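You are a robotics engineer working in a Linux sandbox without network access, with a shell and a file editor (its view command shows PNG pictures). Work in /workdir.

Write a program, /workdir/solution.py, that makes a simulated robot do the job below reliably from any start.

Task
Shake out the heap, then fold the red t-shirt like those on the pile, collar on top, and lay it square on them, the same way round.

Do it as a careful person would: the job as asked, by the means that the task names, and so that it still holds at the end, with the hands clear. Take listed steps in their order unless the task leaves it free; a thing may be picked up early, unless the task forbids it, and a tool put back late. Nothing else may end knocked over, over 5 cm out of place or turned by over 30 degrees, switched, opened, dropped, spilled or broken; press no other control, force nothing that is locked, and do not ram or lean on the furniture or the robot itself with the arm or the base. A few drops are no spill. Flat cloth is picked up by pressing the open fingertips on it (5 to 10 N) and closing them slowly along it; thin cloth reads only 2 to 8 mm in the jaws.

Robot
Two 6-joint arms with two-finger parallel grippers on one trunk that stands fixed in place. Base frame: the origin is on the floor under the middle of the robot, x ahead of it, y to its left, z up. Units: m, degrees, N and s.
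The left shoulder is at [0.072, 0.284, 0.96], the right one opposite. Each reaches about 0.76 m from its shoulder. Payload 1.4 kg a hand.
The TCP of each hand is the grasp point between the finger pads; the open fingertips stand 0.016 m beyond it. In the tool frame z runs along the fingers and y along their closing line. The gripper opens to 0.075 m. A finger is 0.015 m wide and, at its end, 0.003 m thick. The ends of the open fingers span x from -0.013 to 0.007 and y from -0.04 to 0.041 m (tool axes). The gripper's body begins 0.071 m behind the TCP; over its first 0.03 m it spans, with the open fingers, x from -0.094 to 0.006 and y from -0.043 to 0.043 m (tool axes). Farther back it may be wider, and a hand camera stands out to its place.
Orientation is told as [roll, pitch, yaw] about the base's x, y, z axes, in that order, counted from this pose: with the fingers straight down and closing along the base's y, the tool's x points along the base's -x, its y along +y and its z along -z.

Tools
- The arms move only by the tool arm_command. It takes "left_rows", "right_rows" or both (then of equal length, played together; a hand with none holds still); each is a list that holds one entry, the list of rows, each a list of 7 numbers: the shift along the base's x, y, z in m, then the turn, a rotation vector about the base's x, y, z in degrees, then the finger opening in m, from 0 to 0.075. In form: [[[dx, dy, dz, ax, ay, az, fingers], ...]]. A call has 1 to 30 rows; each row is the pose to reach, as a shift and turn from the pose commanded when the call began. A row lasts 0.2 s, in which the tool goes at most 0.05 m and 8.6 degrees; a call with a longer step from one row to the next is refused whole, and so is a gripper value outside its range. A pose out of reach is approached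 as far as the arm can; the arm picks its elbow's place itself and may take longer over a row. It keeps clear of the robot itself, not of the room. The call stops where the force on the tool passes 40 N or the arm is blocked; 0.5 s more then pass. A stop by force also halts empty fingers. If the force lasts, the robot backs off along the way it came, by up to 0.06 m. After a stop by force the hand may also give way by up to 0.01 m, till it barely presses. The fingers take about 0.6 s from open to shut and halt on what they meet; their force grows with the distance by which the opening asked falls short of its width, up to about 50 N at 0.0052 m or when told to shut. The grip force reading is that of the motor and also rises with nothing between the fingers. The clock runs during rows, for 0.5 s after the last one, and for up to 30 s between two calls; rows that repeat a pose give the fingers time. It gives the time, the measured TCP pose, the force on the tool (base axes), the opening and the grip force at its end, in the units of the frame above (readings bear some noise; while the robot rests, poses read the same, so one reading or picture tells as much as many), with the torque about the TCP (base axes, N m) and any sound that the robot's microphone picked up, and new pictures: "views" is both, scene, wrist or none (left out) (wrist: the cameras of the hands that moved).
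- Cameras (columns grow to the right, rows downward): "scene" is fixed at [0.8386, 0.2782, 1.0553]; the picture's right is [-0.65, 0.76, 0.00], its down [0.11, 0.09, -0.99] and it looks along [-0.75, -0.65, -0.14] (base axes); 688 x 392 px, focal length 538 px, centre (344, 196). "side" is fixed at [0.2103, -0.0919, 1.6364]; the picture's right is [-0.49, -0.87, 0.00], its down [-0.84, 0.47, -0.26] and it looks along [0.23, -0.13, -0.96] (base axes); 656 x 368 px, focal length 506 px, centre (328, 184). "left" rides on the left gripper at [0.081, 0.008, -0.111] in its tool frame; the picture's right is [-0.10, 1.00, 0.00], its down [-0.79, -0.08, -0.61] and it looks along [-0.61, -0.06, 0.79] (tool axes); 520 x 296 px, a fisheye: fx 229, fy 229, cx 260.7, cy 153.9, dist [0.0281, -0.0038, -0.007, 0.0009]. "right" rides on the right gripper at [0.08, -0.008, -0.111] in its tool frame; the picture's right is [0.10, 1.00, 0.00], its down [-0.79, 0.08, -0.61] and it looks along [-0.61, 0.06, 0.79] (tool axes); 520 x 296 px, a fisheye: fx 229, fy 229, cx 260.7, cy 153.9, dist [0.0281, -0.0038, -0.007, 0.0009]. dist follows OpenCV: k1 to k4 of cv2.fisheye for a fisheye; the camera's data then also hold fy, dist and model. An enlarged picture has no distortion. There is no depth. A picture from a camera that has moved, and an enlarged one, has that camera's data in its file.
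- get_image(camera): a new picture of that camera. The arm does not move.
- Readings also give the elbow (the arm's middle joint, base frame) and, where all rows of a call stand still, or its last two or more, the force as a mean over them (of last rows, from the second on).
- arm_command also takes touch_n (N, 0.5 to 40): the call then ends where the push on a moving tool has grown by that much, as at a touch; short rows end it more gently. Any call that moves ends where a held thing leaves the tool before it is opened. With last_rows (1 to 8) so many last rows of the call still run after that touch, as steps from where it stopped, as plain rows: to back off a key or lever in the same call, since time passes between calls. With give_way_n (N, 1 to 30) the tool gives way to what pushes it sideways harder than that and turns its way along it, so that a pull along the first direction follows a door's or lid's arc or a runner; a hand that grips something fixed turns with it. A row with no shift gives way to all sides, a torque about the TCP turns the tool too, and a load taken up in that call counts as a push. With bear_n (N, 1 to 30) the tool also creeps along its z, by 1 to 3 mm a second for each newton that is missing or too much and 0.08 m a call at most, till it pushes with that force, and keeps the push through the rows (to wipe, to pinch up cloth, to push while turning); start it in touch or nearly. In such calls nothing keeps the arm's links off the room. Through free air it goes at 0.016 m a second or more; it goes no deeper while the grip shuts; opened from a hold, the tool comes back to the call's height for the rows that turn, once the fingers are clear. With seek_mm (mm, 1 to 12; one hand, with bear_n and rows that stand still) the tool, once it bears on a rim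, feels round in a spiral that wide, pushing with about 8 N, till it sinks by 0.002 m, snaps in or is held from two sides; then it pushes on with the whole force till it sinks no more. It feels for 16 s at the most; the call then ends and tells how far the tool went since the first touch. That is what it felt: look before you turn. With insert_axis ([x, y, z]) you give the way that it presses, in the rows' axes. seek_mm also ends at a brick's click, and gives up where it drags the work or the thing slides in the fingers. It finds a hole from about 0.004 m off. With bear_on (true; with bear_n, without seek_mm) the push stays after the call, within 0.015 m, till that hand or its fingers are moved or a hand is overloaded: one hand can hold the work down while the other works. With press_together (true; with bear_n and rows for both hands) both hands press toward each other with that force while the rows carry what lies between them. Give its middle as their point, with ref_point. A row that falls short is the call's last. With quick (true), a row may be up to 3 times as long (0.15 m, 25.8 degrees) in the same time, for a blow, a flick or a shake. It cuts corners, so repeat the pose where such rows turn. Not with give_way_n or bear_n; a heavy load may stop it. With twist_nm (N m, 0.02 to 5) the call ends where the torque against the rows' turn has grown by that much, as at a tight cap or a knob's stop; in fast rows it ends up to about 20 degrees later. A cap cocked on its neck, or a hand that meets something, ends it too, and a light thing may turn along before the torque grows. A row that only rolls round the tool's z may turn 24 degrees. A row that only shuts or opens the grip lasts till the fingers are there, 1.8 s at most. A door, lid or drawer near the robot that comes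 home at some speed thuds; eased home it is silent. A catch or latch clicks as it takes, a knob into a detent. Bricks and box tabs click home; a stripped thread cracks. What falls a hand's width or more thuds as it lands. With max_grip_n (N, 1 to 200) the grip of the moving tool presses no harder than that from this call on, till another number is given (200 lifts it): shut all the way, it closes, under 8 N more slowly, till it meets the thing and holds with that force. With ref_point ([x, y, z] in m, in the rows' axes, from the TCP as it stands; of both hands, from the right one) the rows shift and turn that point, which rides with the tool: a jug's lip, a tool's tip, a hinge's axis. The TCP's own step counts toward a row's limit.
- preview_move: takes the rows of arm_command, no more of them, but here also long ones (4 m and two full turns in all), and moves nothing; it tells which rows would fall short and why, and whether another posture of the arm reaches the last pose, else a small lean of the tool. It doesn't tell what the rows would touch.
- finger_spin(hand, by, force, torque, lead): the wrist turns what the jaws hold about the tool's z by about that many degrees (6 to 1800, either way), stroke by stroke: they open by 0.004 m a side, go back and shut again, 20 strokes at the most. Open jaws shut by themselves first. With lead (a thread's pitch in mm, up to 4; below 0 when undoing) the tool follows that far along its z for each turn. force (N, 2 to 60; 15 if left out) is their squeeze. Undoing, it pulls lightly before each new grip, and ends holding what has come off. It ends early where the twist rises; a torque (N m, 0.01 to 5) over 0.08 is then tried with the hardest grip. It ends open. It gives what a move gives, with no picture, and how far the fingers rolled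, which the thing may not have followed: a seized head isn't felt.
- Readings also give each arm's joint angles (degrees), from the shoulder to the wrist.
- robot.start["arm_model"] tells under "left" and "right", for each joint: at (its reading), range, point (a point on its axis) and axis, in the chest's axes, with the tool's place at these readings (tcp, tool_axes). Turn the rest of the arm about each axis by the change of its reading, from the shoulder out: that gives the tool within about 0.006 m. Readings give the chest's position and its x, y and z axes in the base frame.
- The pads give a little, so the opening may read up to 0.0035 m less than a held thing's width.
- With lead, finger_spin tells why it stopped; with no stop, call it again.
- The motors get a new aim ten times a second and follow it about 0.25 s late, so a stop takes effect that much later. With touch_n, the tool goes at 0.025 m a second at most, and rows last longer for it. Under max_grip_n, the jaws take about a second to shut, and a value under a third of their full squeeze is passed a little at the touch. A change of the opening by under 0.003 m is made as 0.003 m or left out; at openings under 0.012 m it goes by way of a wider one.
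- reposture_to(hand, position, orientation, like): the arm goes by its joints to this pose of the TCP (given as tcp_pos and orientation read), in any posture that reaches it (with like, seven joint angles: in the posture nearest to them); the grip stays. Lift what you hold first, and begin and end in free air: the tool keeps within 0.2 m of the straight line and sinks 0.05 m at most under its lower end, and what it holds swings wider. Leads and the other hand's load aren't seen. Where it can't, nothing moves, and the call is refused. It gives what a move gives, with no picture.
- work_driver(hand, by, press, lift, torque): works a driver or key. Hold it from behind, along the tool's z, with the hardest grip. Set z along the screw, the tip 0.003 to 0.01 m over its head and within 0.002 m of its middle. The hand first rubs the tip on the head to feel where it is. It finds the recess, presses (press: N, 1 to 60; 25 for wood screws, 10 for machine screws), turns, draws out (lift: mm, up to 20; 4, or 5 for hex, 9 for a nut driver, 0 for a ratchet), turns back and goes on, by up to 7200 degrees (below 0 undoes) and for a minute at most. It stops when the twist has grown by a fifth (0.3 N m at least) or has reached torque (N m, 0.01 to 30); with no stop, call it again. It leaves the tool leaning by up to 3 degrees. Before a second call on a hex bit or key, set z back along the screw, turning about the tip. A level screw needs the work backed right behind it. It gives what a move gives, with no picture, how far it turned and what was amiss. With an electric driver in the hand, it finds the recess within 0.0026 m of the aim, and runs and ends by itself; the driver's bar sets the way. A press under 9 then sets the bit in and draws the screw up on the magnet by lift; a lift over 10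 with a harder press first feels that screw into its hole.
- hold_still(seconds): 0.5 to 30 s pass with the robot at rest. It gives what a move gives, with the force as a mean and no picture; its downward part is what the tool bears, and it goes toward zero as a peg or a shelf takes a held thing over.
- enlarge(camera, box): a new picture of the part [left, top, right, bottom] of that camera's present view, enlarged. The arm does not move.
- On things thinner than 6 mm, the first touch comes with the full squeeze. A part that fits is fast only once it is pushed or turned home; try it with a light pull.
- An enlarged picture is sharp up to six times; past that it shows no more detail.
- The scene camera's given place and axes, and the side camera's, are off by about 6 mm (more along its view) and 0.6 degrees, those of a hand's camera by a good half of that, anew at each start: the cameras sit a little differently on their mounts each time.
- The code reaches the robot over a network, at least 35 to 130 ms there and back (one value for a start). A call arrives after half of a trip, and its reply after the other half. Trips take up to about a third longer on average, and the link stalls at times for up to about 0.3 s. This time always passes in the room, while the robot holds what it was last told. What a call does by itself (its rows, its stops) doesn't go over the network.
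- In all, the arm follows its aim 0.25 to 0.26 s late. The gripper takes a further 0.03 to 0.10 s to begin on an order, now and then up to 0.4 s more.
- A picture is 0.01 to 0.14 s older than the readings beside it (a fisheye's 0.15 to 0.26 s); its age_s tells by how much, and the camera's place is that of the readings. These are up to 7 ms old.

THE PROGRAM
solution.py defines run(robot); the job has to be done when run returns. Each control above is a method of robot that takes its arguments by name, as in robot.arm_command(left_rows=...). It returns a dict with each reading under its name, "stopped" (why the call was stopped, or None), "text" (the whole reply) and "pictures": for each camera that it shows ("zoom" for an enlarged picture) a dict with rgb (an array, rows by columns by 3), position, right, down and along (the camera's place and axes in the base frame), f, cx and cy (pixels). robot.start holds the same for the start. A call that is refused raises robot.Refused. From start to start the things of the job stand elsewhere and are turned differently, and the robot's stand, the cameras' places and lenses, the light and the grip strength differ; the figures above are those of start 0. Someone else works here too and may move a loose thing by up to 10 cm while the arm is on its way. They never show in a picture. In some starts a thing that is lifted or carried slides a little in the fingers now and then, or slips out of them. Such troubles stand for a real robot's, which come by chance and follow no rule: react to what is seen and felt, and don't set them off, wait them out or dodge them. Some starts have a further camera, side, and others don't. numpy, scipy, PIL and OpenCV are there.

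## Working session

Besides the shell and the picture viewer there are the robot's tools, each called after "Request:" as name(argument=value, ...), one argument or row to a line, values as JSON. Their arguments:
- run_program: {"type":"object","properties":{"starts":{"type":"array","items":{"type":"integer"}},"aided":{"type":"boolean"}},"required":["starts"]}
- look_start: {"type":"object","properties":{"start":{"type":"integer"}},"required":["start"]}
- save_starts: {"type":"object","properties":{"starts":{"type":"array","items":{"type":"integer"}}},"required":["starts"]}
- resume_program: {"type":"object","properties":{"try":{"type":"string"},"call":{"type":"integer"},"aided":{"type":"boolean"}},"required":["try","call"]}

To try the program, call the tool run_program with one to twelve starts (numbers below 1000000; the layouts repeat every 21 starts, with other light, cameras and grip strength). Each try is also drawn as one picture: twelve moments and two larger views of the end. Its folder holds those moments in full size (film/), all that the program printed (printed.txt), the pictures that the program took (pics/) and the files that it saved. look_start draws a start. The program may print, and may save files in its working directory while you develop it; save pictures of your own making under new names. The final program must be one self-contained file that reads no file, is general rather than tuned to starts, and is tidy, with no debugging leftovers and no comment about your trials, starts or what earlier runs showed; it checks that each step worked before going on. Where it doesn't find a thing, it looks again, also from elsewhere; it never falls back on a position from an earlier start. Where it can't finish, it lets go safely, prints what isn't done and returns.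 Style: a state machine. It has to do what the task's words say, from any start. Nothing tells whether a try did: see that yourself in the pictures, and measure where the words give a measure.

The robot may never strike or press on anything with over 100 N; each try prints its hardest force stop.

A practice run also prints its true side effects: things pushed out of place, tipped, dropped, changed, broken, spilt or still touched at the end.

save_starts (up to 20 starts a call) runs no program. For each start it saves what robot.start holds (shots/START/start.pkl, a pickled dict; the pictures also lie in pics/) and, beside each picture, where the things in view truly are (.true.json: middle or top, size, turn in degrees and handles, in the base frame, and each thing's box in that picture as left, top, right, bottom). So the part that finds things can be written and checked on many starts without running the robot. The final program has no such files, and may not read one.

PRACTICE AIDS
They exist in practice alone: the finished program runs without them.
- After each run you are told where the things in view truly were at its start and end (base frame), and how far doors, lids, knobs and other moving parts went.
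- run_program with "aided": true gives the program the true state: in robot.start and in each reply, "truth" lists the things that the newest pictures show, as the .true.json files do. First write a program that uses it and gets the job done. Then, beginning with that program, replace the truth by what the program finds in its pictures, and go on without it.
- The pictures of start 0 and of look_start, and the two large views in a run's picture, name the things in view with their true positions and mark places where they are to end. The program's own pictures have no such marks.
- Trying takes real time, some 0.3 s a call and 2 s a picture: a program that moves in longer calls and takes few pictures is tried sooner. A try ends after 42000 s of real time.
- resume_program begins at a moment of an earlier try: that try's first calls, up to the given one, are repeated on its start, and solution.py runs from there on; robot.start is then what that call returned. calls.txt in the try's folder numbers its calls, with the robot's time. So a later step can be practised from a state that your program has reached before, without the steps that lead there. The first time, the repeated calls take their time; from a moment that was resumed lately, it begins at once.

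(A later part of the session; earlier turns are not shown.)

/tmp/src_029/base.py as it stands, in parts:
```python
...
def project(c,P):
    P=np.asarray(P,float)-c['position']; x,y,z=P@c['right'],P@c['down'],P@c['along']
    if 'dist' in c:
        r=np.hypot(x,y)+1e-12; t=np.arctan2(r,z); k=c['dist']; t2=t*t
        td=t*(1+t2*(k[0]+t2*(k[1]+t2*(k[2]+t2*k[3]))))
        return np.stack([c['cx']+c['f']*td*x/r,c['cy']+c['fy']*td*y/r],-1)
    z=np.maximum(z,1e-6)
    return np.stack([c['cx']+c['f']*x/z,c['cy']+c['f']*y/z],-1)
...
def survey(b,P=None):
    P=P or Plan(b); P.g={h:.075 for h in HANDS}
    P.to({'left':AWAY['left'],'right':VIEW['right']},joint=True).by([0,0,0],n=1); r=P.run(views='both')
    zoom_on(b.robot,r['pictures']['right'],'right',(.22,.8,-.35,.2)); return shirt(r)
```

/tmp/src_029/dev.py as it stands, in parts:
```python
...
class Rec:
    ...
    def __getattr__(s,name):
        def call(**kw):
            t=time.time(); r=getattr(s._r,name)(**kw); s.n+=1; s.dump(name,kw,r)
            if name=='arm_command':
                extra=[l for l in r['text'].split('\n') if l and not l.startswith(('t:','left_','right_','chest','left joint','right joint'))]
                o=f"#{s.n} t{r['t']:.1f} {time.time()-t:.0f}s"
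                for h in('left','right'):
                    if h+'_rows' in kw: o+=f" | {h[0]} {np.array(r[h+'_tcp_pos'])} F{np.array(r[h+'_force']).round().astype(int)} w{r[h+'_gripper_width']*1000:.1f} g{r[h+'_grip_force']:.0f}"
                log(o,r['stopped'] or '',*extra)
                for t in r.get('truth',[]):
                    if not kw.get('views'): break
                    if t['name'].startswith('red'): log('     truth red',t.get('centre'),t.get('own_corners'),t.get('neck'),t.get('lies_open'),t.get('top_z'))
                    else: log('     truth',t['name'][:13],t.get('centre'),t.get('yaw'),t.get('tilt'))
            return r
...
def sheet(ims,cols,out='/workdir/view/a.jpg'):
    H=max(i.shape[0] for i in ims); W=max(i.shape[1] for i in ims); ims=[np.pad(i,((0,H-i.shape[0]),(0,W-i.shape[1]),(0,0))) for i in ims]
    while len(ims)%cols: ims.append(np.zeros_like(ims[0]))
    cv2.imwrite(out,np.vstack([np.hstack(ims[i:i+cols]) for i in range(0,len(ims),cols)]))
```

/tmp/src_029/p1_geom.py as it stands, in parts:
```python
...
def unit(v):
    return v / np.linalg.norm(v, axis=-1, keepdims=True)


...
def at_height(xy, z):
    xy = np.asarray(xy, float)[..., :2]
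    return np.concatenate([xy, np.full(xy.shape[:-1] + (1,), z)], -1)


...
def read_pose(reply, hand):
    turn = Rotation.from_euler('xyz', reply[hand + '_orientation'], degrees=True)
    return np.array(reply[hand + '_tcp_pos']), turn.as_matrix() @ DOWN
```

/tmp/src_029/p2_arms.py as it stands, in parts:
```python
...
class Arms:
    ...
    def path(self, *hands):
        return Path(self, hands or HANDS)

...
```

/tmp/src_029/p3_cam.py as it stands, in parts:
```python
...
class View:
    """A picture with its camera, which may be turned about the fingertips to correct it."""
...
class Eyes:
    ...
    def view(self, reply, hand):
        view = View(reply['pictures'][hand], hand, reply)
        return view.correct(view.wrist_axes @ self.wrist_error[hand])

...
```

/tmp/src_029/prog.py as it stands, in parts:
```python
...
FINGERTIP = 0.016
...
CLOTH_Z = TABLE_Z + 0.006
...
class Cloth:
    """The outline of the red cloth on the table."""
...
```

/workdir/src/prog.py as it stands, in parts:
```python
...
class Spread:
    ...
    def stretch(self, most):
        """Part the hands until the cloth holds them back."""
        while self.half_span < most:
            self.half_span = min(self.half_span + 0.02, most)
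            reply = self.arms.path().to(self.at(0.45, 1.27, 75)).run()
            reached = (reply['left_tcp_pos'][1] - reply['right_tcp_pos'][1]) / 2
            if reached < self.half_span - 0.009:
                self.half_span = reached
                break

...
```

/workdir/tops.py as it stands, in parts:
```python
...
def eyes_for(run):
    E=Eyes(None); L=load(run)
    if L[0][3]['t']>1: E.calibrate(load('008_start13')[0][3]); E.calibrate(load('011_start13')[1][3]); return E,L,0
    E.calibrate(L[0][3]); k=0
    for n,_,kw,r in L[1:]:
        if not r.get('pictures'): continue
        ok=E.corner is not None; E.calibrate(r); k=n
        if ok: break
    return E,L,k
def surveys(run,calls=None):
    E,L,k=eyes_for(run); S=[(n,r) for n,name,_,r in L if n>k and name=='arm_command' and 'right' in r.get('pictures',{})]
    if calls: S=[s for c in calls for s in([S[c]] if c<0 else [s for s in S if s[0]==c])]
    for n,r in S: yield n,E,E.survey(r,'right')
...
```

Request:
run_program(
  starts=[63,64,66,67,70,71,73,75,76,77,79,81],
  aided=true,
)

```text
start 63: the program ran to its end; ended at 233 s after 70 calls; force stops 3, the hardest at 40 N; side effects: none; picture: runs/029_start63/film.png
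truly, at the start (base frame, m): red t-shirt middle [0.406, -0.313, 0.774], its own corners (two of the hem, then the upper outer ends) [[0.34, -0.314, 0.742], [0.387, -0.317, 0.742], [0.435, -0.407, 0.741], [0.357, -0.241, 0.741]], the middle of its top edge [0.479, -0.313, 0.747], 19% lying open; cardboard flat middle [0.591, 0.096, 0.767], turned -113.0 degrees; folded yellow t-shirt middle [0.468, -0.65, 0.771], turned -88.0 degrees; folded blue t-shirt middle [0.468, -0.658, 0.75], turned -90.0 degrees
truly, at the end (base frame, m): red t-shirt middle [0.515, 0.018, 0.767], its own corners (two of the hem, then the upper outer ends) [[0.483, -0.106, 0.742], [0.518, 0.045, 0.752], [0.399, -0.035, 0.764], [0.577, -0.058, 0.741]], the middle of its top edge [0.521, 0.113, 0.754], 24% lying open

start 64: the program ran to its end; ended at 236 s after 84 calls; force stops 0; side effects: none; picture: runs/029_start64/film.png
truly, at the start (base frame, m): red t-shirt middle [0.344, -0.327, 0.774], its own corners (two of the hem, then the upper outer ends) [[0.41, -0.326, 0.742], [0.363, -0.323, 0.742], [0.315, -0.233, 0.741], [0.393, -0.4, 0.741]], the middle of its top edge [0.271, -0.327, 0.747], 19% lying open; cardboard flat middle [0.528, 0.086, 0.767], turned -66.0 degrees
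truly, at the end (base frame, m): red t-shirt middle [0.473, -0.003, 0.748], its own corners (two of the hem, then the upper outer ends) [[0.242, -0.029, 0.748], [0.262, 0.034, 0.752], [0.558, 0.012, 0.749], [0.578, 0.052, 0.768]], the middle of its top edge [0.669, -0.02, 0.742], 48% lying open

start 66: the program ran to its end; ended at 359 s after 101 calls; force stops 0; side effects: none; picture: runs/029_start66/film.png
truly, at the start (base frame, m): red t-shirt middle [0.344, -0.377, 0.774], its own corners (two of the hem, then the upper outer ends) [[0.41, -0.376, 0.742], [0.363, -0.373, 0.742], [0.315, -0.283, 0.741], [0.393, -0.45, 0.741]], the middle of its top edge [0.271, -0.377, 0.747], 19% lying open; cardboard flat middle [0.524, -0.006, 0.767], turned -72.0 degrees
truly, at the end (base frame, m): red t-shirt middle [0.532, -0.82, 0.798], its own corners (two of the hem, then the upper outer ends) [[0.615, -0.734, 0.79], [0.63, -0.833, 0.791], [0.574, -0.837, 0.796], [0.536, -0.739, 0.791]], the middle of its top edge [0.634, -0.781, 0.787], 24% lying open

start 67: the program ran to its end; ended at 463 s after 134 calls; force stops 0; side effects: none; picture: runs/029_start67/film.png
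truly, at the start (base frame, m): red t-shirt middle [0.456, -0.313, 0.774], its own corners (two of the hem, then the upper outer ends) [[0.39, -0.314, 0.742], [0.437, -0.317, 0.742], [0.485, -0.407, 0.741], [0.407, -0.241, 0.741]], the middle of its top edge [0.529, -0.313, 0.747], 19% lying open
truly, at the end (base frame, m): red t-shirt middle [0.538, -0.804, 0.797], its own corners (two of the hem, then the upper outer ends) [[0.615, -0.726, 0.792], [0.618, -0.854, 0.786], [0.598, -0.829, 0.786], [0.558, -0.761, 0.795]], the middle of its top edge [0.654, -0.756, 0.783], 28% lying open

start 70: the program ran to its end; ended at 327 s after 113 calls; force stops 0; side effects: none; picture: runs/029_start70/film.png
truly, at the start (base frame, m): red t-shirt middle [0.306, -0.363, 0.774], its own corners (two of the hem, then the upper outer ends) [[0.24, -0.364, 0.742], [0.287, -0.367, 0.742], [0.335, -0.457, 0.741], [0.257, -0.291, 0.741]], the middle of its top edge [0.379, -0.363, 0.747], 19% lying open; cardboard flat middle [0.421, 0.017, 0.767], turned -108.0 degrees
truly, at the end (base frame, m): red t-shirt middle [0.474, 0.004, 0.749], its own corners (two of the hem, then the upper outer ends) [[0.245, -0.006, 0.756], [0.251, 0.029, 0.752], [0.552, 0.011, 0.76], [0.582, 0.04, 0.767]], the middle of its top edge [0.672, -0.006, 0.742], 45% lying open

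start 71: the program ran to its end; ended at 376 s after 109 calls; force stops 0; side effects: none; picture: runs/029_start71/film.png
truly, at the start (base frame, m): red t-shirt middle [0.294, -0.327, 0.774], its own corners (two of the hem, then the upper outer ends) [[0.36, -0.326, 0.742], [0.313, -0.323, 0.742], [0.265, -0.233, 0.741], [0.343, -0.4, 0.741]], the middle of its top edge [0.221, -0.327, 0.747], 19% lying open; cardboard flat middle [0.456, 0.084, 0.767], turned -67.0 degrees; folded yellow t-shirt middle [0.401, -0.652, 0.771], turned -110.0 degrees
truly, at the end (base frame, m): red t-shirt middle [0.372, -0.649, 0.798], its own corners (two of the hem, then the upper outer ends) [[0.49, -0.627, 0.788], [0.42, -0.722, 0.786], [0.403, -0.67, 0.795], [0.437, -0.617, 0.798]], the middle of its top edge [0.46, -0.718, 0.783], 26% lying open

start 73: the program ran to its end; ended at 421 s after 121 calls; force stops 0; side effects: none; picture: runs/029_start73/film.png
truly, at the start (base frame, m): red t-shirt middle [0.444, -0.327, 0.774], its own corners (two of the hem, then the upper outer ends) [[0.51, -0.326, 0.742], [0.463, -0.323, 0.742], [0.415, -0.233, 0.741], [0.493, -0.4, 0.741]], the middle of its top edge [0.371, -0.327, 0.747], 19% lying open
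truly, at the end (base frame, m): red t-shirt middle [0.517, -0.803, 0.798], its own corners (two of the hem, then the upper outer ends) [[0.62, -0.723, 0.786], [0.574, -0.831, 0.786], [0.586, -0.809, 0.787], [0.541, -0.851, 0.792]], the middle of its top edge [0.642, -0.824, 0.783], 27% lying open

start 75: the program ran to its end; ended at 308 s after 110 calls; force stops 1, the hardest at 40 N; side effects: none; picture: runs/029_start75/film.png
truly, at the start (base frame, m): red t-shirt middle [0.294, -0.277, 0.774], its own corners (two of the hem, then the upper outer ends) [[0.36, -0.276, 0.742], [0.313, -0.273, 0.742], [0.265, -0.183, 0.741], [0.343, -0.35, 0.741]], the middle of its top edge [0.221, -0.277, 0.747], 19% lying open; cardboard flat middle [0.477, 0.136, 0.767], turned -109.0 degrees
truly, at the end (base frame, m): red t-shirt middle [0.524, -0.007, 0.748], its own corners (two of the hem, then the upper outer ends) [[0.298, -0.05, 0.757], [0.309, -0.001, 0.755], [0.626, -0.032, 0.756], [0.629, 0.015, 0.756]], the middle of its top edge [0.718, 0.007, 0.742], 45% lying open

start 76: the program ran to its end; ended at 641 s after 194 calls; force stops 0; side effects: none; picture: runs/029_start76/film.png
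truly, at the start (base frame, m): red t-shirt middle [0.356, -0.263, 0.774], its own corners (two of the hem, then the upper outer ends) [[0.29, -0.264, 0.742], [0.337, -0.267, 0.742], [0.385, -0.357, 0.741], [0.307, -0.191, 0.741]], the middle of its top edge [0.429, -0.263, 0.747], 19% lying open; cardboard flat middle [0.487, 0.104, 0.767], turned -97.0 degrees
truly, at the end (base frame, m): red t-shirt middle [0.586, -0.638, 0.797], its own corners (two of the hem, then the upper outer ends) [[0.665, -0.515, 0.775], [0.71, -0.661, 0.781], [0.622, -0.674, 0.791], [0.595, -0.585, 0.803]], the middle of its top edge [0.687, -0.623, 0.795], 26% lying open

start 77: the program ran to its end; ended at 238 s after 69 calls; force stops 0; side effects: none; picture: runs/029_start77/film.png
truly, at the start (base frame, m): red t-shirt middle [0.294, -0.377, 0.774], its own corners (two of the hem, then the upper outer ends) [[0.36, -0.376, 0.742], [0.313, -0.373, 0.742], [0.265, -0.283, 0.741], [0.343, -0.45, 0.741]], the middle of its top edge [0.221, -0.377, 0.747], 19% lying open; cardboard flat middle [0.484, -0.007, 0.767], turned -91.0 degrees
truly, at the end (base frame, m): red t-shirt middle [0.467, 0.01, 0.749], its own corners (two of the hem, then the upper outer ends) [[0.242, -0.023, 0.759], [0.256, 0.033, 0.755], [0.599, 0.05, 0.761], [0.537, 0.005, 0.784]], the middle of its top edge [0.662, 0.006, 0.744], 47% lying open

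start 79: the program ran to its end; ended at 455 s after 134 calls; force stops 0; side effects: none; picture: runs/029_start79/film.png
truly, at the start (base frame, m): red t-shirt middle [0.356, -0.313, 0.774], its own corners (two of the hem, then the upper outer ends) [[0.29, -0.314, 0.742], [0.337, -0.317, 0.742], [0.385, -0.407, 0.741], [0.307, -0.24, 0.741]], the middle of its top edge [0.429, -0.313, 0.747], 19% lying open; cardboard flat middle [0.535, 0.071, 0.767], turned -106.0 degrees
truly, at the end (base frame, m): red t-shirt middle [0.594, -0.827, 0.799], its own corners (two of the hem, then the upper outer ends) [[0.621, -0.761, 0.802], [0.688, -0.838, 0.786], [0.646, -0.821, 0.789], [0.597, -0.766, 0.795]], the middle of its top edge [0.707, -0.771, 0.783], 27% lying open

start 81: the program ran to its end; ended at 263 s after 83 calls; force stops 0; side effects: none; picture: runs/029_start81/film.png
truly, at the start (base frame, m): red t-shirt middle [0.506, -0.263, 0.774], its own corners (two of the hem, then the upper outer ends) [[0.44, -0.264, 0.742], [0.487, -0.267, 0.742], [0.535, -0.357, 0.741], [0.457, -0.19, 0.741]], the middle of its top edge [0.579, -0.263, 0.747], 19% lying open
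truly, at the end (base frame, m): red t-shirt middle [0.664, 0.007, 0.746], its own corners (two of the hem, then the upper outer ends) [[0.745, -0.258, 0.742], [0.531, -0.026, 0.741], [0.767, 0.242, 0.754], [0.494, -0.109, 0.747]], the middle of its top edge [0.577, 0.134, 0.742], 59% lying open; cardboard flat middle [0.77, -0.372, 0.767], turned -176.0 degrees; folded yellow t-shirt middle [0.726, -0.616, 0.771], turned -89.0 degrees; folded blue t-shirt middle [0.725, -0.624, 0.75], turned -92.0 degrees
```

```bash
cd /workdir; for s in 63 64 66 67 70 71 73 75 76 77 79 81; do echo "--- $s: $(grep -E '^==' runs/029_start$s/log.txt | tail -1)"; grep -E "^[a-z_ ]+: |^starting|widths|face_up|Not done|lies folded|Error" runs/029_start$s/log.txt | cut -c1-130 | sed 's/^ *//' | tr '\n' ';' | sed 's/face_up /F:/g; s/widths /W/g; s/0\.//g'; echo; done
```

```text
--- 63: == inspect_shirt call 64 t 215 min 58
inspect_shirt: the right hand caught no cloth;inspect_shirt: the left hand caught no cloth;F:False true True;inspect_shirt: the left hand caught no cloth;inspect_shirt: stopped in row 6 (left hand): the held thing left the tool; the commanded pose is now the measured one;inspect_shirt: stopped in row 3 (left hand): the force on the tool passed its limit at 40 N (the readings are from after the stop);freeing the hands: stopped in row 7 (left hand): the force on the tool passed its limit at 40 N (the readings are from after the s;freeing the hands: stopped in row 7 (left hand): the force on the tool passed its limit at 40 N (the readings are from after the s;
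--- 64: == fold_in_half call 78 t 223 min 50
F:False true False;W1 [082, 084, 084, 085, 09, 094];W1 [083, 086, 086, 083, 083, 085];W-1 [085, 085, 08, 08, 077, 077];fold_in_half: right hand out of reach, approached as far as the arm can: row 3 (row 3: the arm would meet the other arm; short by ;W1 [083, 086, 086, 084, 085, 085];W-1 [085, 083, 08, 08, 077, 077];fold_in_half: right hand out of reach, approached as far as the arm can: row 1 (row 1: the arm would meet the other arm; short by ;W1 [084, 086, 087, 085, 085, 087];W-1 [083, 082, 082, 079, 076, 075];fold_in_half: right hand out of reach, approached as far as the arm can: row 1 (row 1: the arm would meet the other arm; short by ;W1 [084, 086, 084, 083, 083, 085];W-1 [085, 084, 082, 082, 079, 077];fold_in_half: right hand out of reach, approached as far as the arm can: row 6 (row 6: the arm would meet the other arm; short by ;W1 [083, 086, 086, 083, 086, 086];W-1 [085, 083, 082, 08, 077, 076];fold_in_half: left hand out of reach, approached as far as the arm can: row 1 (row 1: the arm would meet the other arm; short by 0;W1 [087, 083, 083, 083, 082, 082];W-1 [086, 085, 083, 084, 082, 081];fold_in_half: right hand out of reach, approached as far as the arm can: row 1 (row 1: the arm would meet the other arm; short by ;
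--- 66: == finish call 100 t 354 min 85
F:False true False;W1 [071, 073, 073, 071, 071, 072];W1 [08, 08, 079, 075, 071, 068];W-1 [083, 086, 087, 088, 086, 089];The shirt lies folded on the pile.;
--- 67: == finish call 133 t 458 min 98
F:True true True;F:False true False;W1 [087, 091, 092, 092, 1, 108];W1 [09, 093, 092, 091, 097, 104];W-1 [092, 091, 091, 088, 083, 084];The shirt lies folded on the pile.;
--- 70: == fold_in_half call 105 t 310 min 68
F:True true True;F:False true False;W1 [076, 077, 077, 074, 078, 08];W1 [08, 078, 077, 071, 073, 075];W-1 [083, 083, 083, 082, 079, 078];fold_in_half: left hand out of reach, approached as far as the arm can: row 1 (row 1: the arm would meet the other arm; short by 0;W1 [08, 079, 077, 07, 071, 074];W-1 [082, 082, 083, 082, 079, 079];fold_in_half: left hand out of reach, approached as far as the arm can: row 2 (row 2: the arm would meet the other arm; short by 0;W1 [079, 078, 077, 07, 071, 074];W-1 [083, 082, 083, 083, 079, 079];fold_in_half: left hand out of reach, approached as far as the arm can: row 2 (row 2: the arm would meet the other arm; short by 0;W1 [08, 079, 077, 071, 071, 074];W-1 [082, 084, 083, 082, 079, 079];fold_in_half: left hand out of reach, approached as far as the arm can: row 1 (row 1: the arm would meet the other arm; short by 0;W1 [08, 08, 077, 071, 072, 075];W-1 [083, 082, 082, 082, 079, 078];fold_in_half: left hand out of reach, approached as far as the arm can: row 2 (row 2: the arm would meet the other arm; short by 0;W1 [08, 08, 077, 07, 072, 074];W-1 [083, 082, 083, 083, 079, 077];fold_in_half: left hand out of reach, approached as far as the arm can: row 1 (row 1: the arm would meet the other arm; short by 0;
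--- 71: == finish call 108 t 372 min 86
F:False true False;W1 [069, 069, 071, 071, 073, 076];W1 [078, 078, 078, 077, 075, 072];W-1 [079, 08, 079, 08, 08, 081];fold_in_half: right hand out of reach, approached as far as the arm can: row 2 (row 2: the arm would meet the other arm; short by ;W1 [079, 079, 078, 077, 074, 073];W-1 [082, 082, 082, 082, 081, 082];The shirt lies folded on the pile.;
--- 73: == finish call 120 t 416 min 87
F:False true False;W1 [077, 08, 082, 083, 086, 089];W1 [084, 085, 085, 084, 082, 08];W-1 [08, 087, 085, 083, 078, 077];The shirt lies folded on the pile.;
--- 75: == fold_in_half call 104 t 296 min 63
F:False true False;W1 [073, 079, 083, 085, 085, 085];fold_right: the shirt is not where it was seen;fold_right: stopped in row 3 (right hand): the force on the tool passed its limit at 40 N (the readings are from after the stop); ;W1 [08, 079, 081, 083, 082, 081];W1 [085, 08, 078, 077, 076, 076];W-1 [087, 085, 083, 08, 075, 069];fold_in_half: right hand out of reach, approached as far as the arm can: row 1 (row 1: the arm would meet the other arm; short by ;W1 [084, 081, 078, 076, 076, 075];W-1 [087, 085, 083, 08, 076, 07];fold_in_half: right hand out of reach, approached as far as the arm can: row 1 (row 1: the arm would meet the other arm; short by ;W1 [083, 08, 078, 075, 075, 073];W-1 [087, 085, 083, 081, 076, 07];fold_in_half: right hand out of reach, approached as far as the arm can: row 6 (row 6: the arm would meet the other arm; short by ;W1 [085, 081, 079, 077, 076, 075];W-1 [088, 086, 084, 08, 075, 069];fold_in_half: right hand out of reach, approached as far as the arm can: row 2 (row 2: the arm would meet the other arm; short by ;W1 [085, 081, 079, 077, 077, 075];W-1 [088, 085, 083, 079, 074, 069];fold_in_half: right hand out of reach,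 approached as far as the arm can: row 2 (row 2: the arm would meet the other arm; short by ;W1 [085, 082, 079, 077, 076, 075];W-1 [088, 086, 083, 08, 075, 069];fold_in_half: right hand out of reach, approached as far as the arm can: row 1 (row 1: the arm would meet the other arm; short by ;
--- 76: == finish call 193 t 636 min 120
F:True true True;F:False true False;W1 [069, 072, 073, 071, 066, 068];W1 [08, 082, 082, 08, 072, 068];W-1 [082, 079, 077, 075, 074, 076];fold_in_half: left hand out of reach, approached as far as the arm can: row 1 (row 1: the arm would meet the other arm; short by 0;W1 [08, 083, 082, 08, 073, 069];W-1 [082, 078, 076, 075, 073, 076];fold_in_half: right hand out of reach, approached as far as the arm can: row 3 (row 3: the arm would meet the other arm; short by ;W1 [08, 082, 082, 08, 072, 069];W-1 [082, 078, 076, 074, 073, 075];fold_in_half: right hand out of reach, approached as far as the arm can: row 6 (row 6: the arm would meet the other arm; short by ;W1 [082, 083, 083, 081, 073, 07];W-1 [085, 08, 077, 075, 073, 076];fold_in_half: left hand out of reach, approached as far as the arm can: row 2 (row 2: the arm would meet the other arm; short by 0;W1 [082, 082, 082, 08, 073, 069];W-1 [085, 08, 076, 075, 073, 075];fold_in_half: right hand out of reach, approached as far as the arm can: row 2 (row 2: the arm would meet the other arm; short by ;W1 [081, 083, 083, 08, 073, 068];W-1 [087, 08, 076, 075, 074, 075];The shirt lies folded on the pile.;
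--- 77: == fold_right call 68 t 233 min 56
F:False true False;fold_left: the shirt is not where it was seen;fold_left: the shirt is not where it was seen;fold_left: the shirt is not where it was seen;W1 [072, 072, 072, 067, 06, 061];fold_right: right hand out of reach, approached as far as the arm can: row 9 (row 9: the arm would meet the other arm; short by ;starting over a sleeve is turned in;
--- 79: == finish call 133 t 451 min 100
F:True true True;F:False true False;W1 [077, 077, 079, 076, 076, 076];W1 [086, 086, 088, 084, 08, 078];W-1 [086, 084, 084, 082, 074, 079];The shirt lies folded on the pile.;
--- 81: == inspect_shirt call 73 t 234 min 65
F:True true True;inspect_shirt: the left hand caught no cloth;inspect_shirt: the right hand caught no cloth;
```

```bash
cd /workdir; python3 seq.py 029 63,64,66,67,70,71 10 1
```

```text
(no output)
```

View /workdir/view/a.jpg

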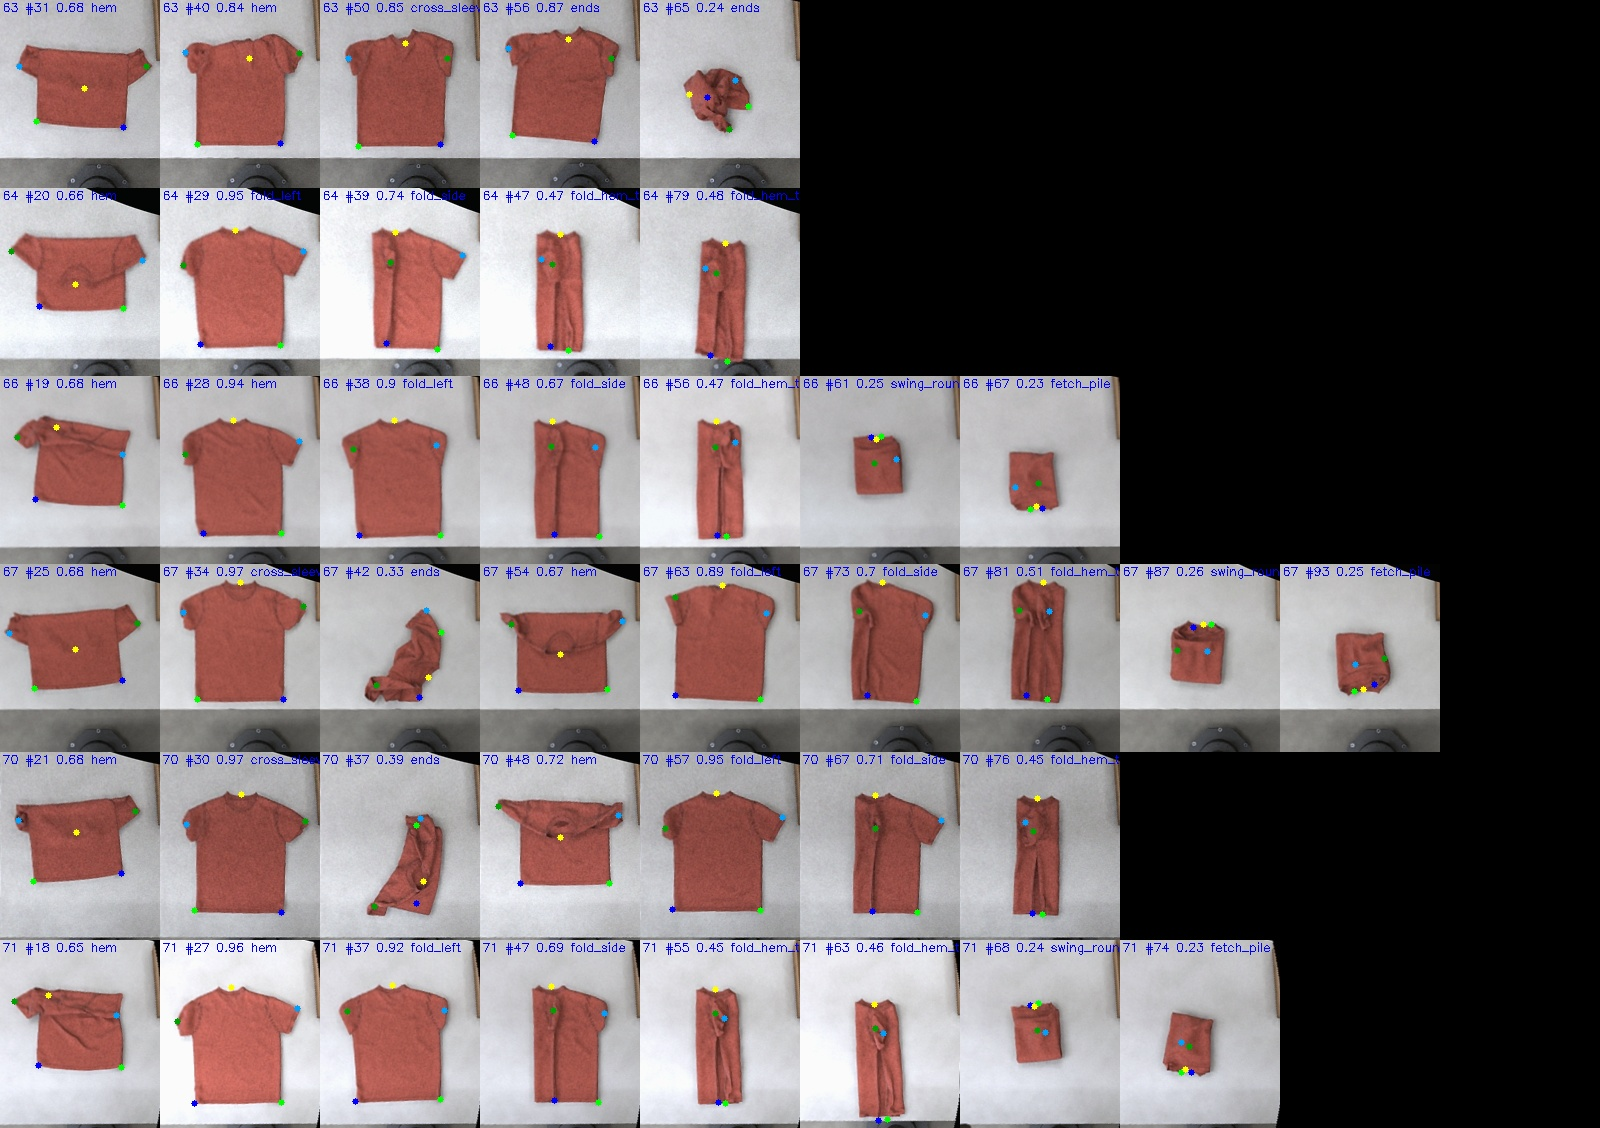

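```bash
cd /workdir
python3 seq.py 029 73,75,76,77,79,81 10 1
```

```text
(no output)
```

View /workdir/view/a.jpg

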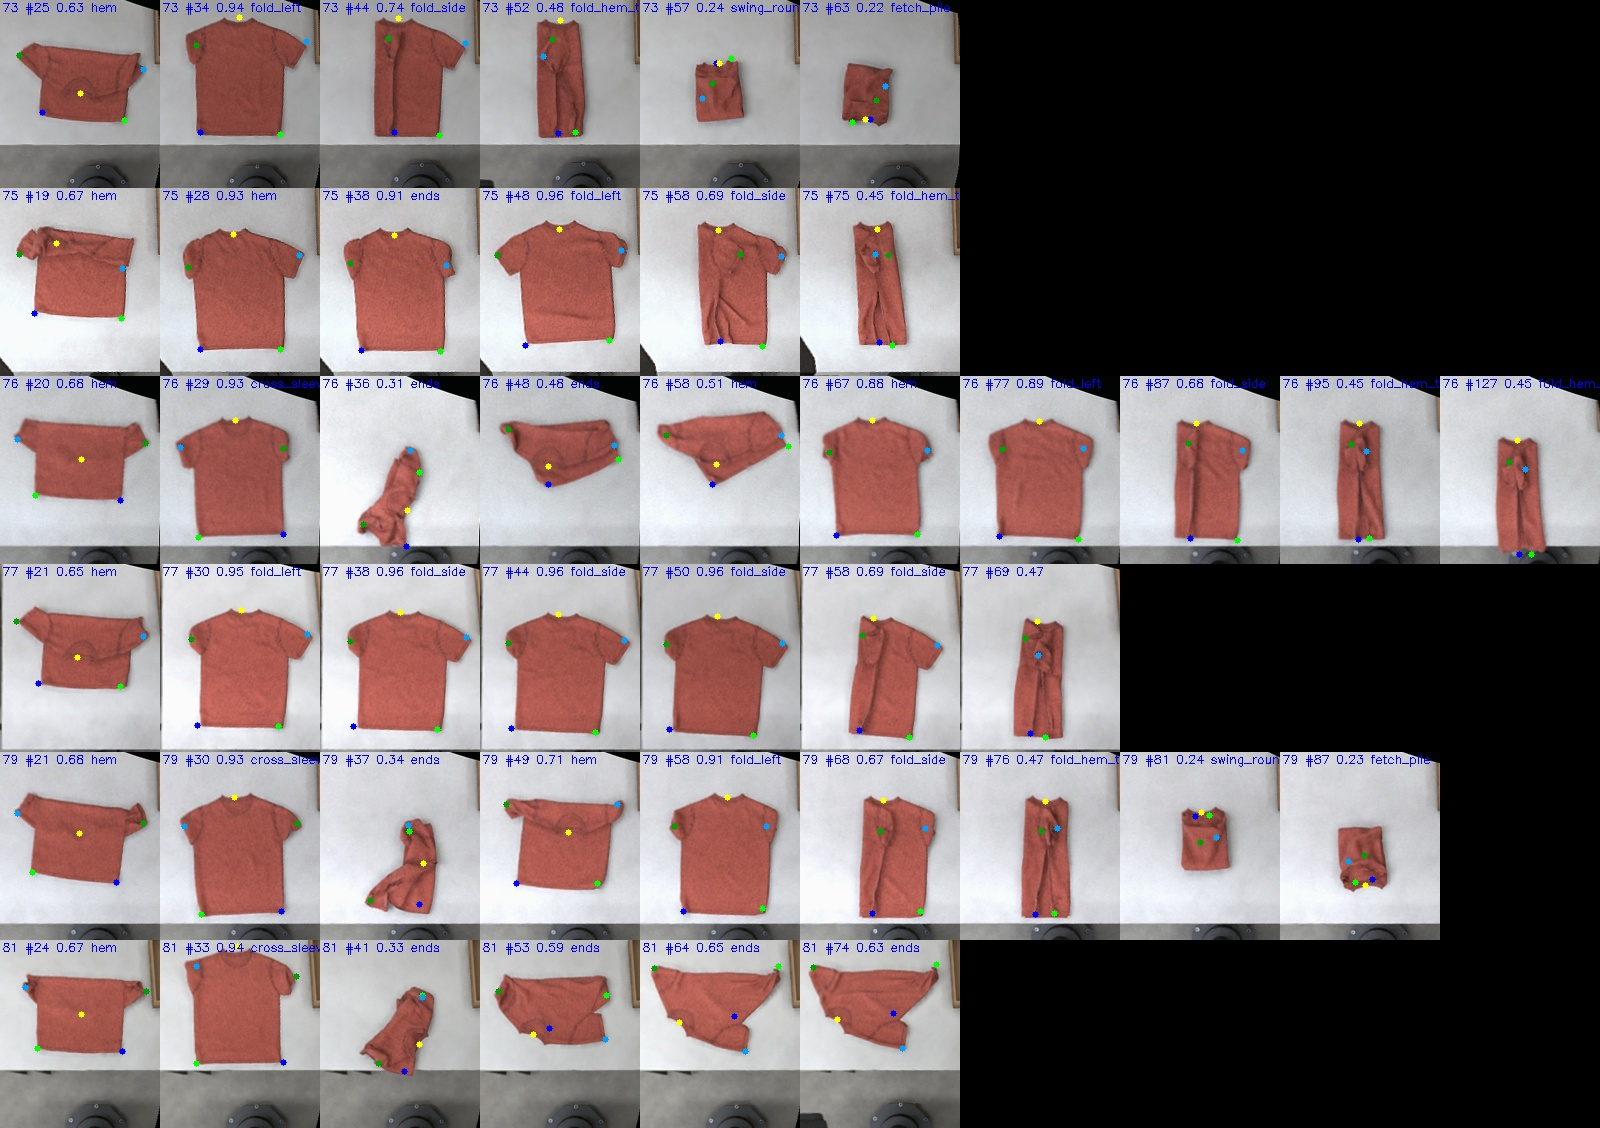

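```bash
cd /workdir; for s in 63 81; do echo "--- $s"; grep -B6 -E "caught no|left the tool|limit at 40" runs/029_start$s/log.txt | grep -vE "truth [fc]|^--|flaw|find_cloth" | cut -c1-165 | sed 's/truth red.*\]\] \[/T/' | head -44; done; grep -B3 "not where" runs/029_start7[57]/log.txt | grep -E "#" | cut -c1-150
```

```text
--- 63
    offset left [ 0.316 -0.247  0.742] [ 0.004 -0.032]
    offset right [ 0.481 -0.385  0.742] [0.008 0.006]
#9 t36.4 64s | l [ 0.31  -0.252  0.768] F[ 2 -3  7] w30.0 g0 | r [ 0.493 -0.382  0.756] F[0 0 4] w29.9 g0 
#10 t44.1 267s | l [ 0.302 -0.245  0.771] F[-1  3 -2] w1.9 g50 | r [ 0.484 -0.378  0.78 ] F[-1  0 -2] w0.0 g38 
inspect_shirt: the right hand caught no cloth
    offset left [ 0.314 -0.245  0.742] [ 0.028 -0.028]
    offset right [ 0.477 -0.388  0.742] [0.006 0.004]
#14 t58.4 54s | l [ 0.326 -0.24   0.767] F[-4  7  6] w30.0 g0 | r [ 0.484 -0.386  0.758] F[-1  0  5] w29.9 g0 
#15 t62.1 135s | l [ 0.318 -0.231  0.775] F[ 3 -6 -1] w0.0 g38 | r [ 0.478 -0.384  0.781] F[ 1 -1 -1] w2.4 g50 
inspect_shirt: the left hand caught no cloth
     T0.713, -0.023, 0.742] 0.85 0.768
    offset left [0.663 0.175 0.742] [0. 0.]
    offset right [ 0.651 -0.177  0.742] [0. 0.]
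#53 t182.4 52s | l [0.673 0.17  0.767] F[ 8 -2  6] w35.0 g0 | r [ 0.657 -0.174  0.764] F[4 0 5] w34.9 g0 
#54 t185.4 90s | l [0.656 0.172 0.791] F[-8  2  0] w0.0 g38 | r [ 0.642 -0.177  0.777] F[-5 -1 -2] w3.6 g15 
inspect_shirt: the left hand caught no cloth
#58 t199.2 43s | l [0.664 0.169 0.767] F[ 3  0 12] w34.9 g0 | r [ 0.677 -0.196  0.763] F[-4  0  4] w35.0 g0 
#59 t202.4 81s | l [0.661 0.166 0.772] F[ 4  0 -2] w1.0 g50 | r [ 0.666 -0.199  0.778] F[ 6  1 -1] w3.8 g50 
#60 t205.6 105s | l [0.448 0.18  1.27 ] F[-1  3 -1] w1.0 g50 | r [ 0.447 -0.182  1.267] F[-2 -2 -6] w3.8 g50 
#61 t206.4 25s | l [0.452 0.195 1.265] F[ 2 -3  3] w1.0 g50 | r [ 0.451 -0.194  1.266] F[2 3 4] w3.8 g50 
#62 t207.1 25s | l [0.45  0.207 1.267] F[-1 -3  0] w1.0 g50 | r [ 0.45  -0.204  1.266] F[2 4 3] w3.8 g50 
    held stretch 0.280 half_span 0.206 [-11, 9]
#63 t209.3 58s | l [0.528 0.203 1.19 ] F[ 2  0 -2] w0.0 g38 | r [ 0.522 -0.202  1.193] F[ 1  2 -2] w3.8 g50 stopped in row 6 (left hand): the held thing left the too
inspect_shirt: stopped in row 6 (left hand): the held thing left the tool; the commanded pose is now the measured one
  >> shake_by_ends . (([0.564 0.126], [ 0.478 -0.108]), ([0.556 0.126], [ 0.478 -0.108]), ([0.612 0.076], [ 0.394 -0.024]), ([0.61 0.08], [ 0.394 -0.024]), ([0.61 0.
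#66 t225.9 27s | l [0.561 0.118 0.809] F[-7  3  0] w30.0 g0 | r [ 0.484 -0.102  0.816] F[-4 -2  0] w30.0 g0 
     T0.526, 0.109, 0.763] 0.24 0.825
    offset left [0.562 0.118 0.742] [ 0.022 -0.03 ]
    offset right [ 0.483 -0.102  0.742] [-0.002  0.004]
#67 t227.1 29s | l [0.537 0.111 0.785] F[ 8 -4  0] w30.0 g0 | r [ 0.482 -0.101  0.812] F[-6 -2  0] w30.0 g0 stopped in row 3 (left hand): the force on the tool passe
inspect_shirt: stopped in row 3 (left hand): the force on the tool passed its limit at 40 N (the readings are from after the stop); the commanded pose is now the mea
#68 t229.4 49s | l [0.56  0.102 0.863] F[ 8 -4  1] w30.0 g0 | r [ 0.46  -0.112  0.917] F[-5 -3 -1] w30.0 g0 stopped in row 7 (left hand): the force on the tool passe
freeing the hands: stopped in row 7 (left hand): the force on the tool passed its limit at 40 N (the readings are from after the stop); the commanded pose is now the
#69 t231.7 6s | l [0.568 0.098 0.947] F[ 4 -2 -1] w30.0 g0 | r [ 0.389 -0.146  0.993] F[-3 -1 -2] w30.0 g0 stopped in row 7 (left hand): the force on the tool passed
freeing the hands: stopped in row 7 (left hand): the force on the tool passed its limit at 40 N (the readings are from after the stop); the commanded pose is now the
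--- 81
     T0.572, 0.145, 0.742] 0.65 0.779
    offset left [0.675 0.202 0.742] [0. 0.]
    offset right [ 0.678 -0.168  0.742] [0. 0.]
#66 t211.7 26s | l [0.674 0.204 0.757] F[0 0 1] w35.0 g0 | r [ 0.675 -0.168  0.754] F[-6 -2  3] w35.0 g0 
#67 t215.0 70s | l [0.662 0.203 0.769] F[ 1  0 -2] w0.0 g46 | r [ 0.666 -0.17   0.771] F[-7 -2 -1] w0.0 g46 
inspect_shirt: the left hand caught no cloth
     T0.576, 0.147, 0.742] 0.64 0.779
    offset left [0.675 0.204 0.742] [0. 0.]
    offset right [ 0.678 -0.166  0.742] [0. 0.]
#71 t228.7 23s | l [0.674 0.204 0.757] F[5 0 3] w35.0 g0 | r [ 0.675 -0.166  0.754] F[-6 -3  2] w35.0 g0 
#72 t232.0 69s | l [0.663 0.205 0.772] F[-2  1 -2] w1.7 g60 | r [ 0.664 -0.168  0.772] F[-8 -1  0] w0.0 g47 
inspect_shirt: the right hand caught no cloth
runs/029_start75/log.txt-#62 t196.7 77s | l [ 0.322 -0.109  0.785] F[ 2 -2 -2] w1.9 g57 | r [ 0.622 -0.225  0.816] F[-10  -1   0] w35.0 g0 
runs/029_start77/log.txt-#35 t118.0 80s | l [0.5   0.362 0.926] F[0 1 1] w35.1 g0 | r [0.306 0.145 0.769] F[-3 -6  1] w2.7 g58 
runs/029_start77/log.txt-#36 t121.5 106s | l [0.598 0.163 0.811] F[-11   4   0] w35.1 g0 | r [0.303 0.112 0.788] F[ 2  2 -2] w2.7 g58 
runs/029_start77/log.txt-#41 t140.2 59s | l [0.5   0.362 0.923] F[-3  0 -1] w35.1 g0 | r [0.295 0.151 0.763] F[ 2  4 -2] w2.7 g57 
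runs/029_start77/log.txt-#42 t143.7 71s | l [0.597 0.167 0.819] F[-9  3  0] w35.1 g0 | r [0.295 0.118 0.793] F[ 1  2 -2] w2.7 g58 
runs/029_start77/log.txt-#47 t163.3 66s | l [0.5   0.362 0.925] F[1 1 1] w35.1 g0 | r [0.289 0.157 0.764] F[ 5  7 -1] w3.8 g17 
runs/029_start77/log.txt-#48 t166.7 94s | l [0.587 0.173 0.814] F[-10   3   0] w35.1 g0 | r [0.29  0.129 0.792] F[ 2  2 -2] w3.8 g17 
```

```bash
cd /workdir; cat > /tmp/a3.py <<'E'
import sys,glob,re; sys.path.insert(0,'/workdir')
from tops import *
ims=[]
for spec in sys.argv[1:]:
    s,cs=spec.split(':'); R=s.replace('/','_start'); E,L,k=eyes_for(R); cloth=None; cs=cs.split(',')
    for n,name,kw,r in L:
        if n<=k or name!='arm_command' or not r.get('pictures'): continue
        if r['right_tcp_pos'][2]>1.2 and 'right' in r['pictures']: last=r; continue
        for h in r['pictures']:
            if f'{n}{h[0]}' not in cs: continue
            cloth=Cloth(E,E.survey(last,'right')); v=E.view(r,h); im=v.rgb[...,::-1].copy(); p,Rm=read_pose(r,h); pt=at_height(p+FINGERTIP*Rm[:,2],.742)
            cv2.polylines(im,[v.project(at_height(cloth.outline,CLOTH_Z)).astype(np.int32)],True,(0,255,0))
            nxt=L[n+1][3]; q,Rq=read_pose(nxt,h)
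            for sg in(1,-1): cv2.circle(im,tuple(v.project(at_height(q+Rq@[0,sg*.0165,.016],.742)).astype(int)),3,(0,255,255),1)
            cv2.putText(im,f'{R[-2:]}#{n}{h[0]} el {unit(v.position-pt)[2]:.2f}',(62,12),0,.45,(255,0,0)); ims.append(im[:230,60:460])
sheet(ims,4)
E
python3 /tmp/a3.py 029/63:8l,8r,13l,52l,52r,57l,66l 029/81:65l,65r,70l,70r 029/77:36l,42l,54l 029/75:62r 029/64:35l
```

```text
(no output)
```

View /workdir/view/a.jpg

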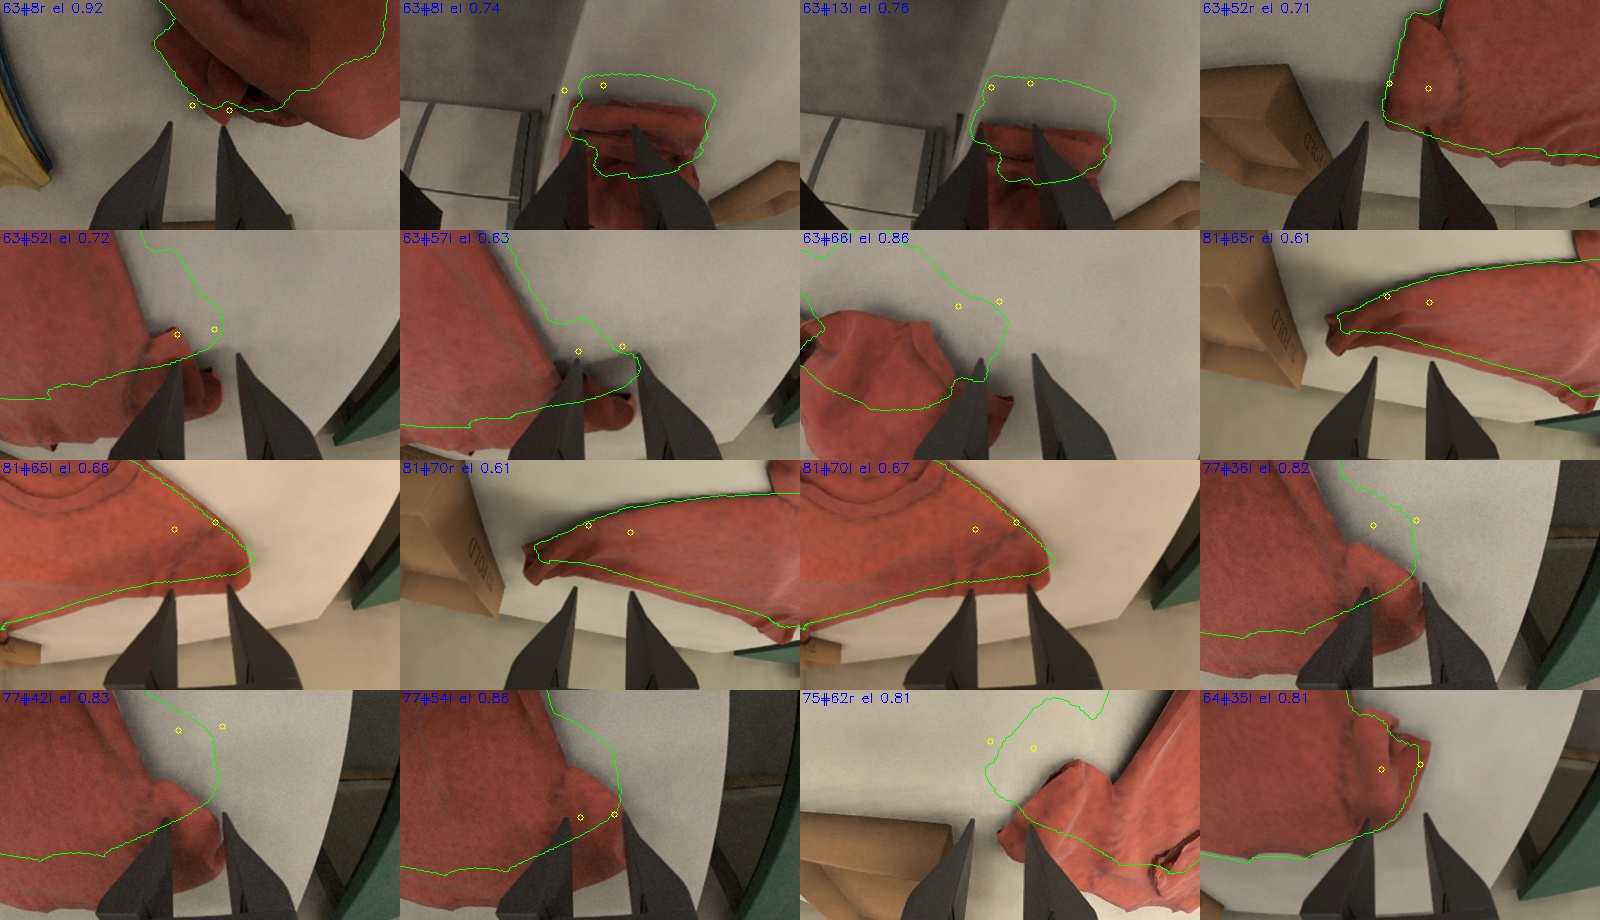

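```bash
cd /workdir; cat > /tmp/a4.py <<'E'
import sys,glob,re; sys.path.insert(0,'/workdir')
from tops import *
for d in sorted(glob.glob('runs/029_*')):
    R=d[5:]; E,L,k=eyes_for(R); print(R[-2:],k,E.corner,E.wrist_error['left'].round(1),E.wrist_error['right'].round(1),[[len(x) for x in e.rays] for e in E.seen],[(e.view.shift*1000).round().astype(int).tolist() for e in E.seen if e.view.hand=='left'])
ims=[]
for R,calls in(('029_start63',(1,8,32,52)),('029_start77',(1,22,33,36)),('029_start75',(1,29,60,62))):
    E,L,k=eyes_for(R)
    for n,name,kw,r in L:
        if n not in calls or not r.get('pictures') or name!='arm_command': continue
        t=next((t for t in r['truth'] if t['name'].startswith('red')),None)
        for h in r['pictures']:
            if h!=('right' if R[-2:]=='75' else 'left') and len(r['pictures'])>1: continue
            v=E.view(r,h); im=v.rgb[...,::-1].copy(); raw=View(r['pictures'][h],h,r); near,left=E.corner
            for c in (t['own_corners']+[t['neck']] if t else []): cv2.circle(im,tuple(v.project(c).astype(int)),3,(0,255,0),1); cv2.circle(im,tuple(raw.project(c).astype(int)),2,(255,0,0),1)
            for a,b in(((near,left),(near,-.9)),((near,left),(near+.7,left))): cv2.polylines(im,[v.project(at_height(np.linspace(a,b,60),.74)).astype(np.int32)],False,(0,255,255))
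            cv2.putText(im,f'{R[-2:]}#{n}{h[0]}',(2,12),0,.45,(255,0,0)); ims.append(im)
sheet(ims,3)
E
python3 /tmp/a4.py
```

```text
63 1 [0.296 0.35 ] [ 5.2 -0.3  1.6] [ 0.8  0.9 -2.4] [[89, 64], [89, 61], [100, 53], [35, 57]] [[2, 1, 2], [-1, 0, 0]]
64 1 [0.249 0.346] [ 0.6 -0.9  2. ] [1.6 0.  3.9] [[94, 86], [91, 89], [100, 47], [40, 70]] [[0, 1, 1], [0, 0, 0]]
66 1 [0.249 0.304] [-2.5  0.5 -0.3] [-1.8 -0.6 -1.9] [[98, 86], [88, 74], [100, 35], [37, 85]] [[-2, 0, 0], [3, 0, 0]]
67 1 [0.343 0.356] [-0.6 -1.6 -0.2] [2.  1.  2.3] [[100, 63], [67, 89], [100, 50], [46, 74]] [[3, 0, 2], [-2, 0, 0]]
70 1 [0.196 0.296] [ 1.   0.1 -0.5] [ 2.  -1.1 -0.4] [[64, 100], [35, 92], [100, 39], [26, 66]] [[0, -1, 0], [3, 2, 0]]
71 1 [0.201 0.347] [ 1.6 -0.7 -1.4] [-2.9 -0.6 -1.7] [[86, 99], [57, 77], [100, 45], [25, 61]] [[0, 1, 1], [-1, 0, 0]]
73 1 [0.345 0.352] [-1.   0.4  1.4] [-1.5  0.9  0.9] [[100, 73], [99, 95], [100, 40], [45, 95]] [[2, 0, 1], [-2, 0, 0]]
75 1 [0.202 0.402] [-2.   0.3 -0.6] [ 4.6  2.4 -2.6] [[82, 98], [82, 37], [100, 29], [18, 32]] [[-3, 0, 0], [3, 1, 0]]
76 1 [0.252 0.4  ] [-1.4 -0.1 -1.9] [ 0.5 -1.4  3.1] [[99, 99], [89, 86], [100, 41], [41, 71]] [[-3, 0, 0], [1, 0, 0]]
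77 1 [0.195 0.285] [ 4.2 -1.2  0.5] [ 0.6 -1.  -1.5] [[45, 91], [81, 81], [99, 50], [25, 36]] [[3, 1, 1], [0, 0, 0]]
79 1 [0.246 0.35 ] [-2.4 -0.6 -1.9] [0.8 0.9 0.4] [[92, 94], [92, 96], [98, 31], [35, 72]] [[-2, 0, -1], [2, 1, 0]]
81 1 [0.398 0.395] [-1.  -1.1  3.9] [-3.3  1.4 -2.5] [[81, 73], [81, 71], [100, 46], [46, 87]] [[2, 1, 2], [-1, -1, 0]]
```

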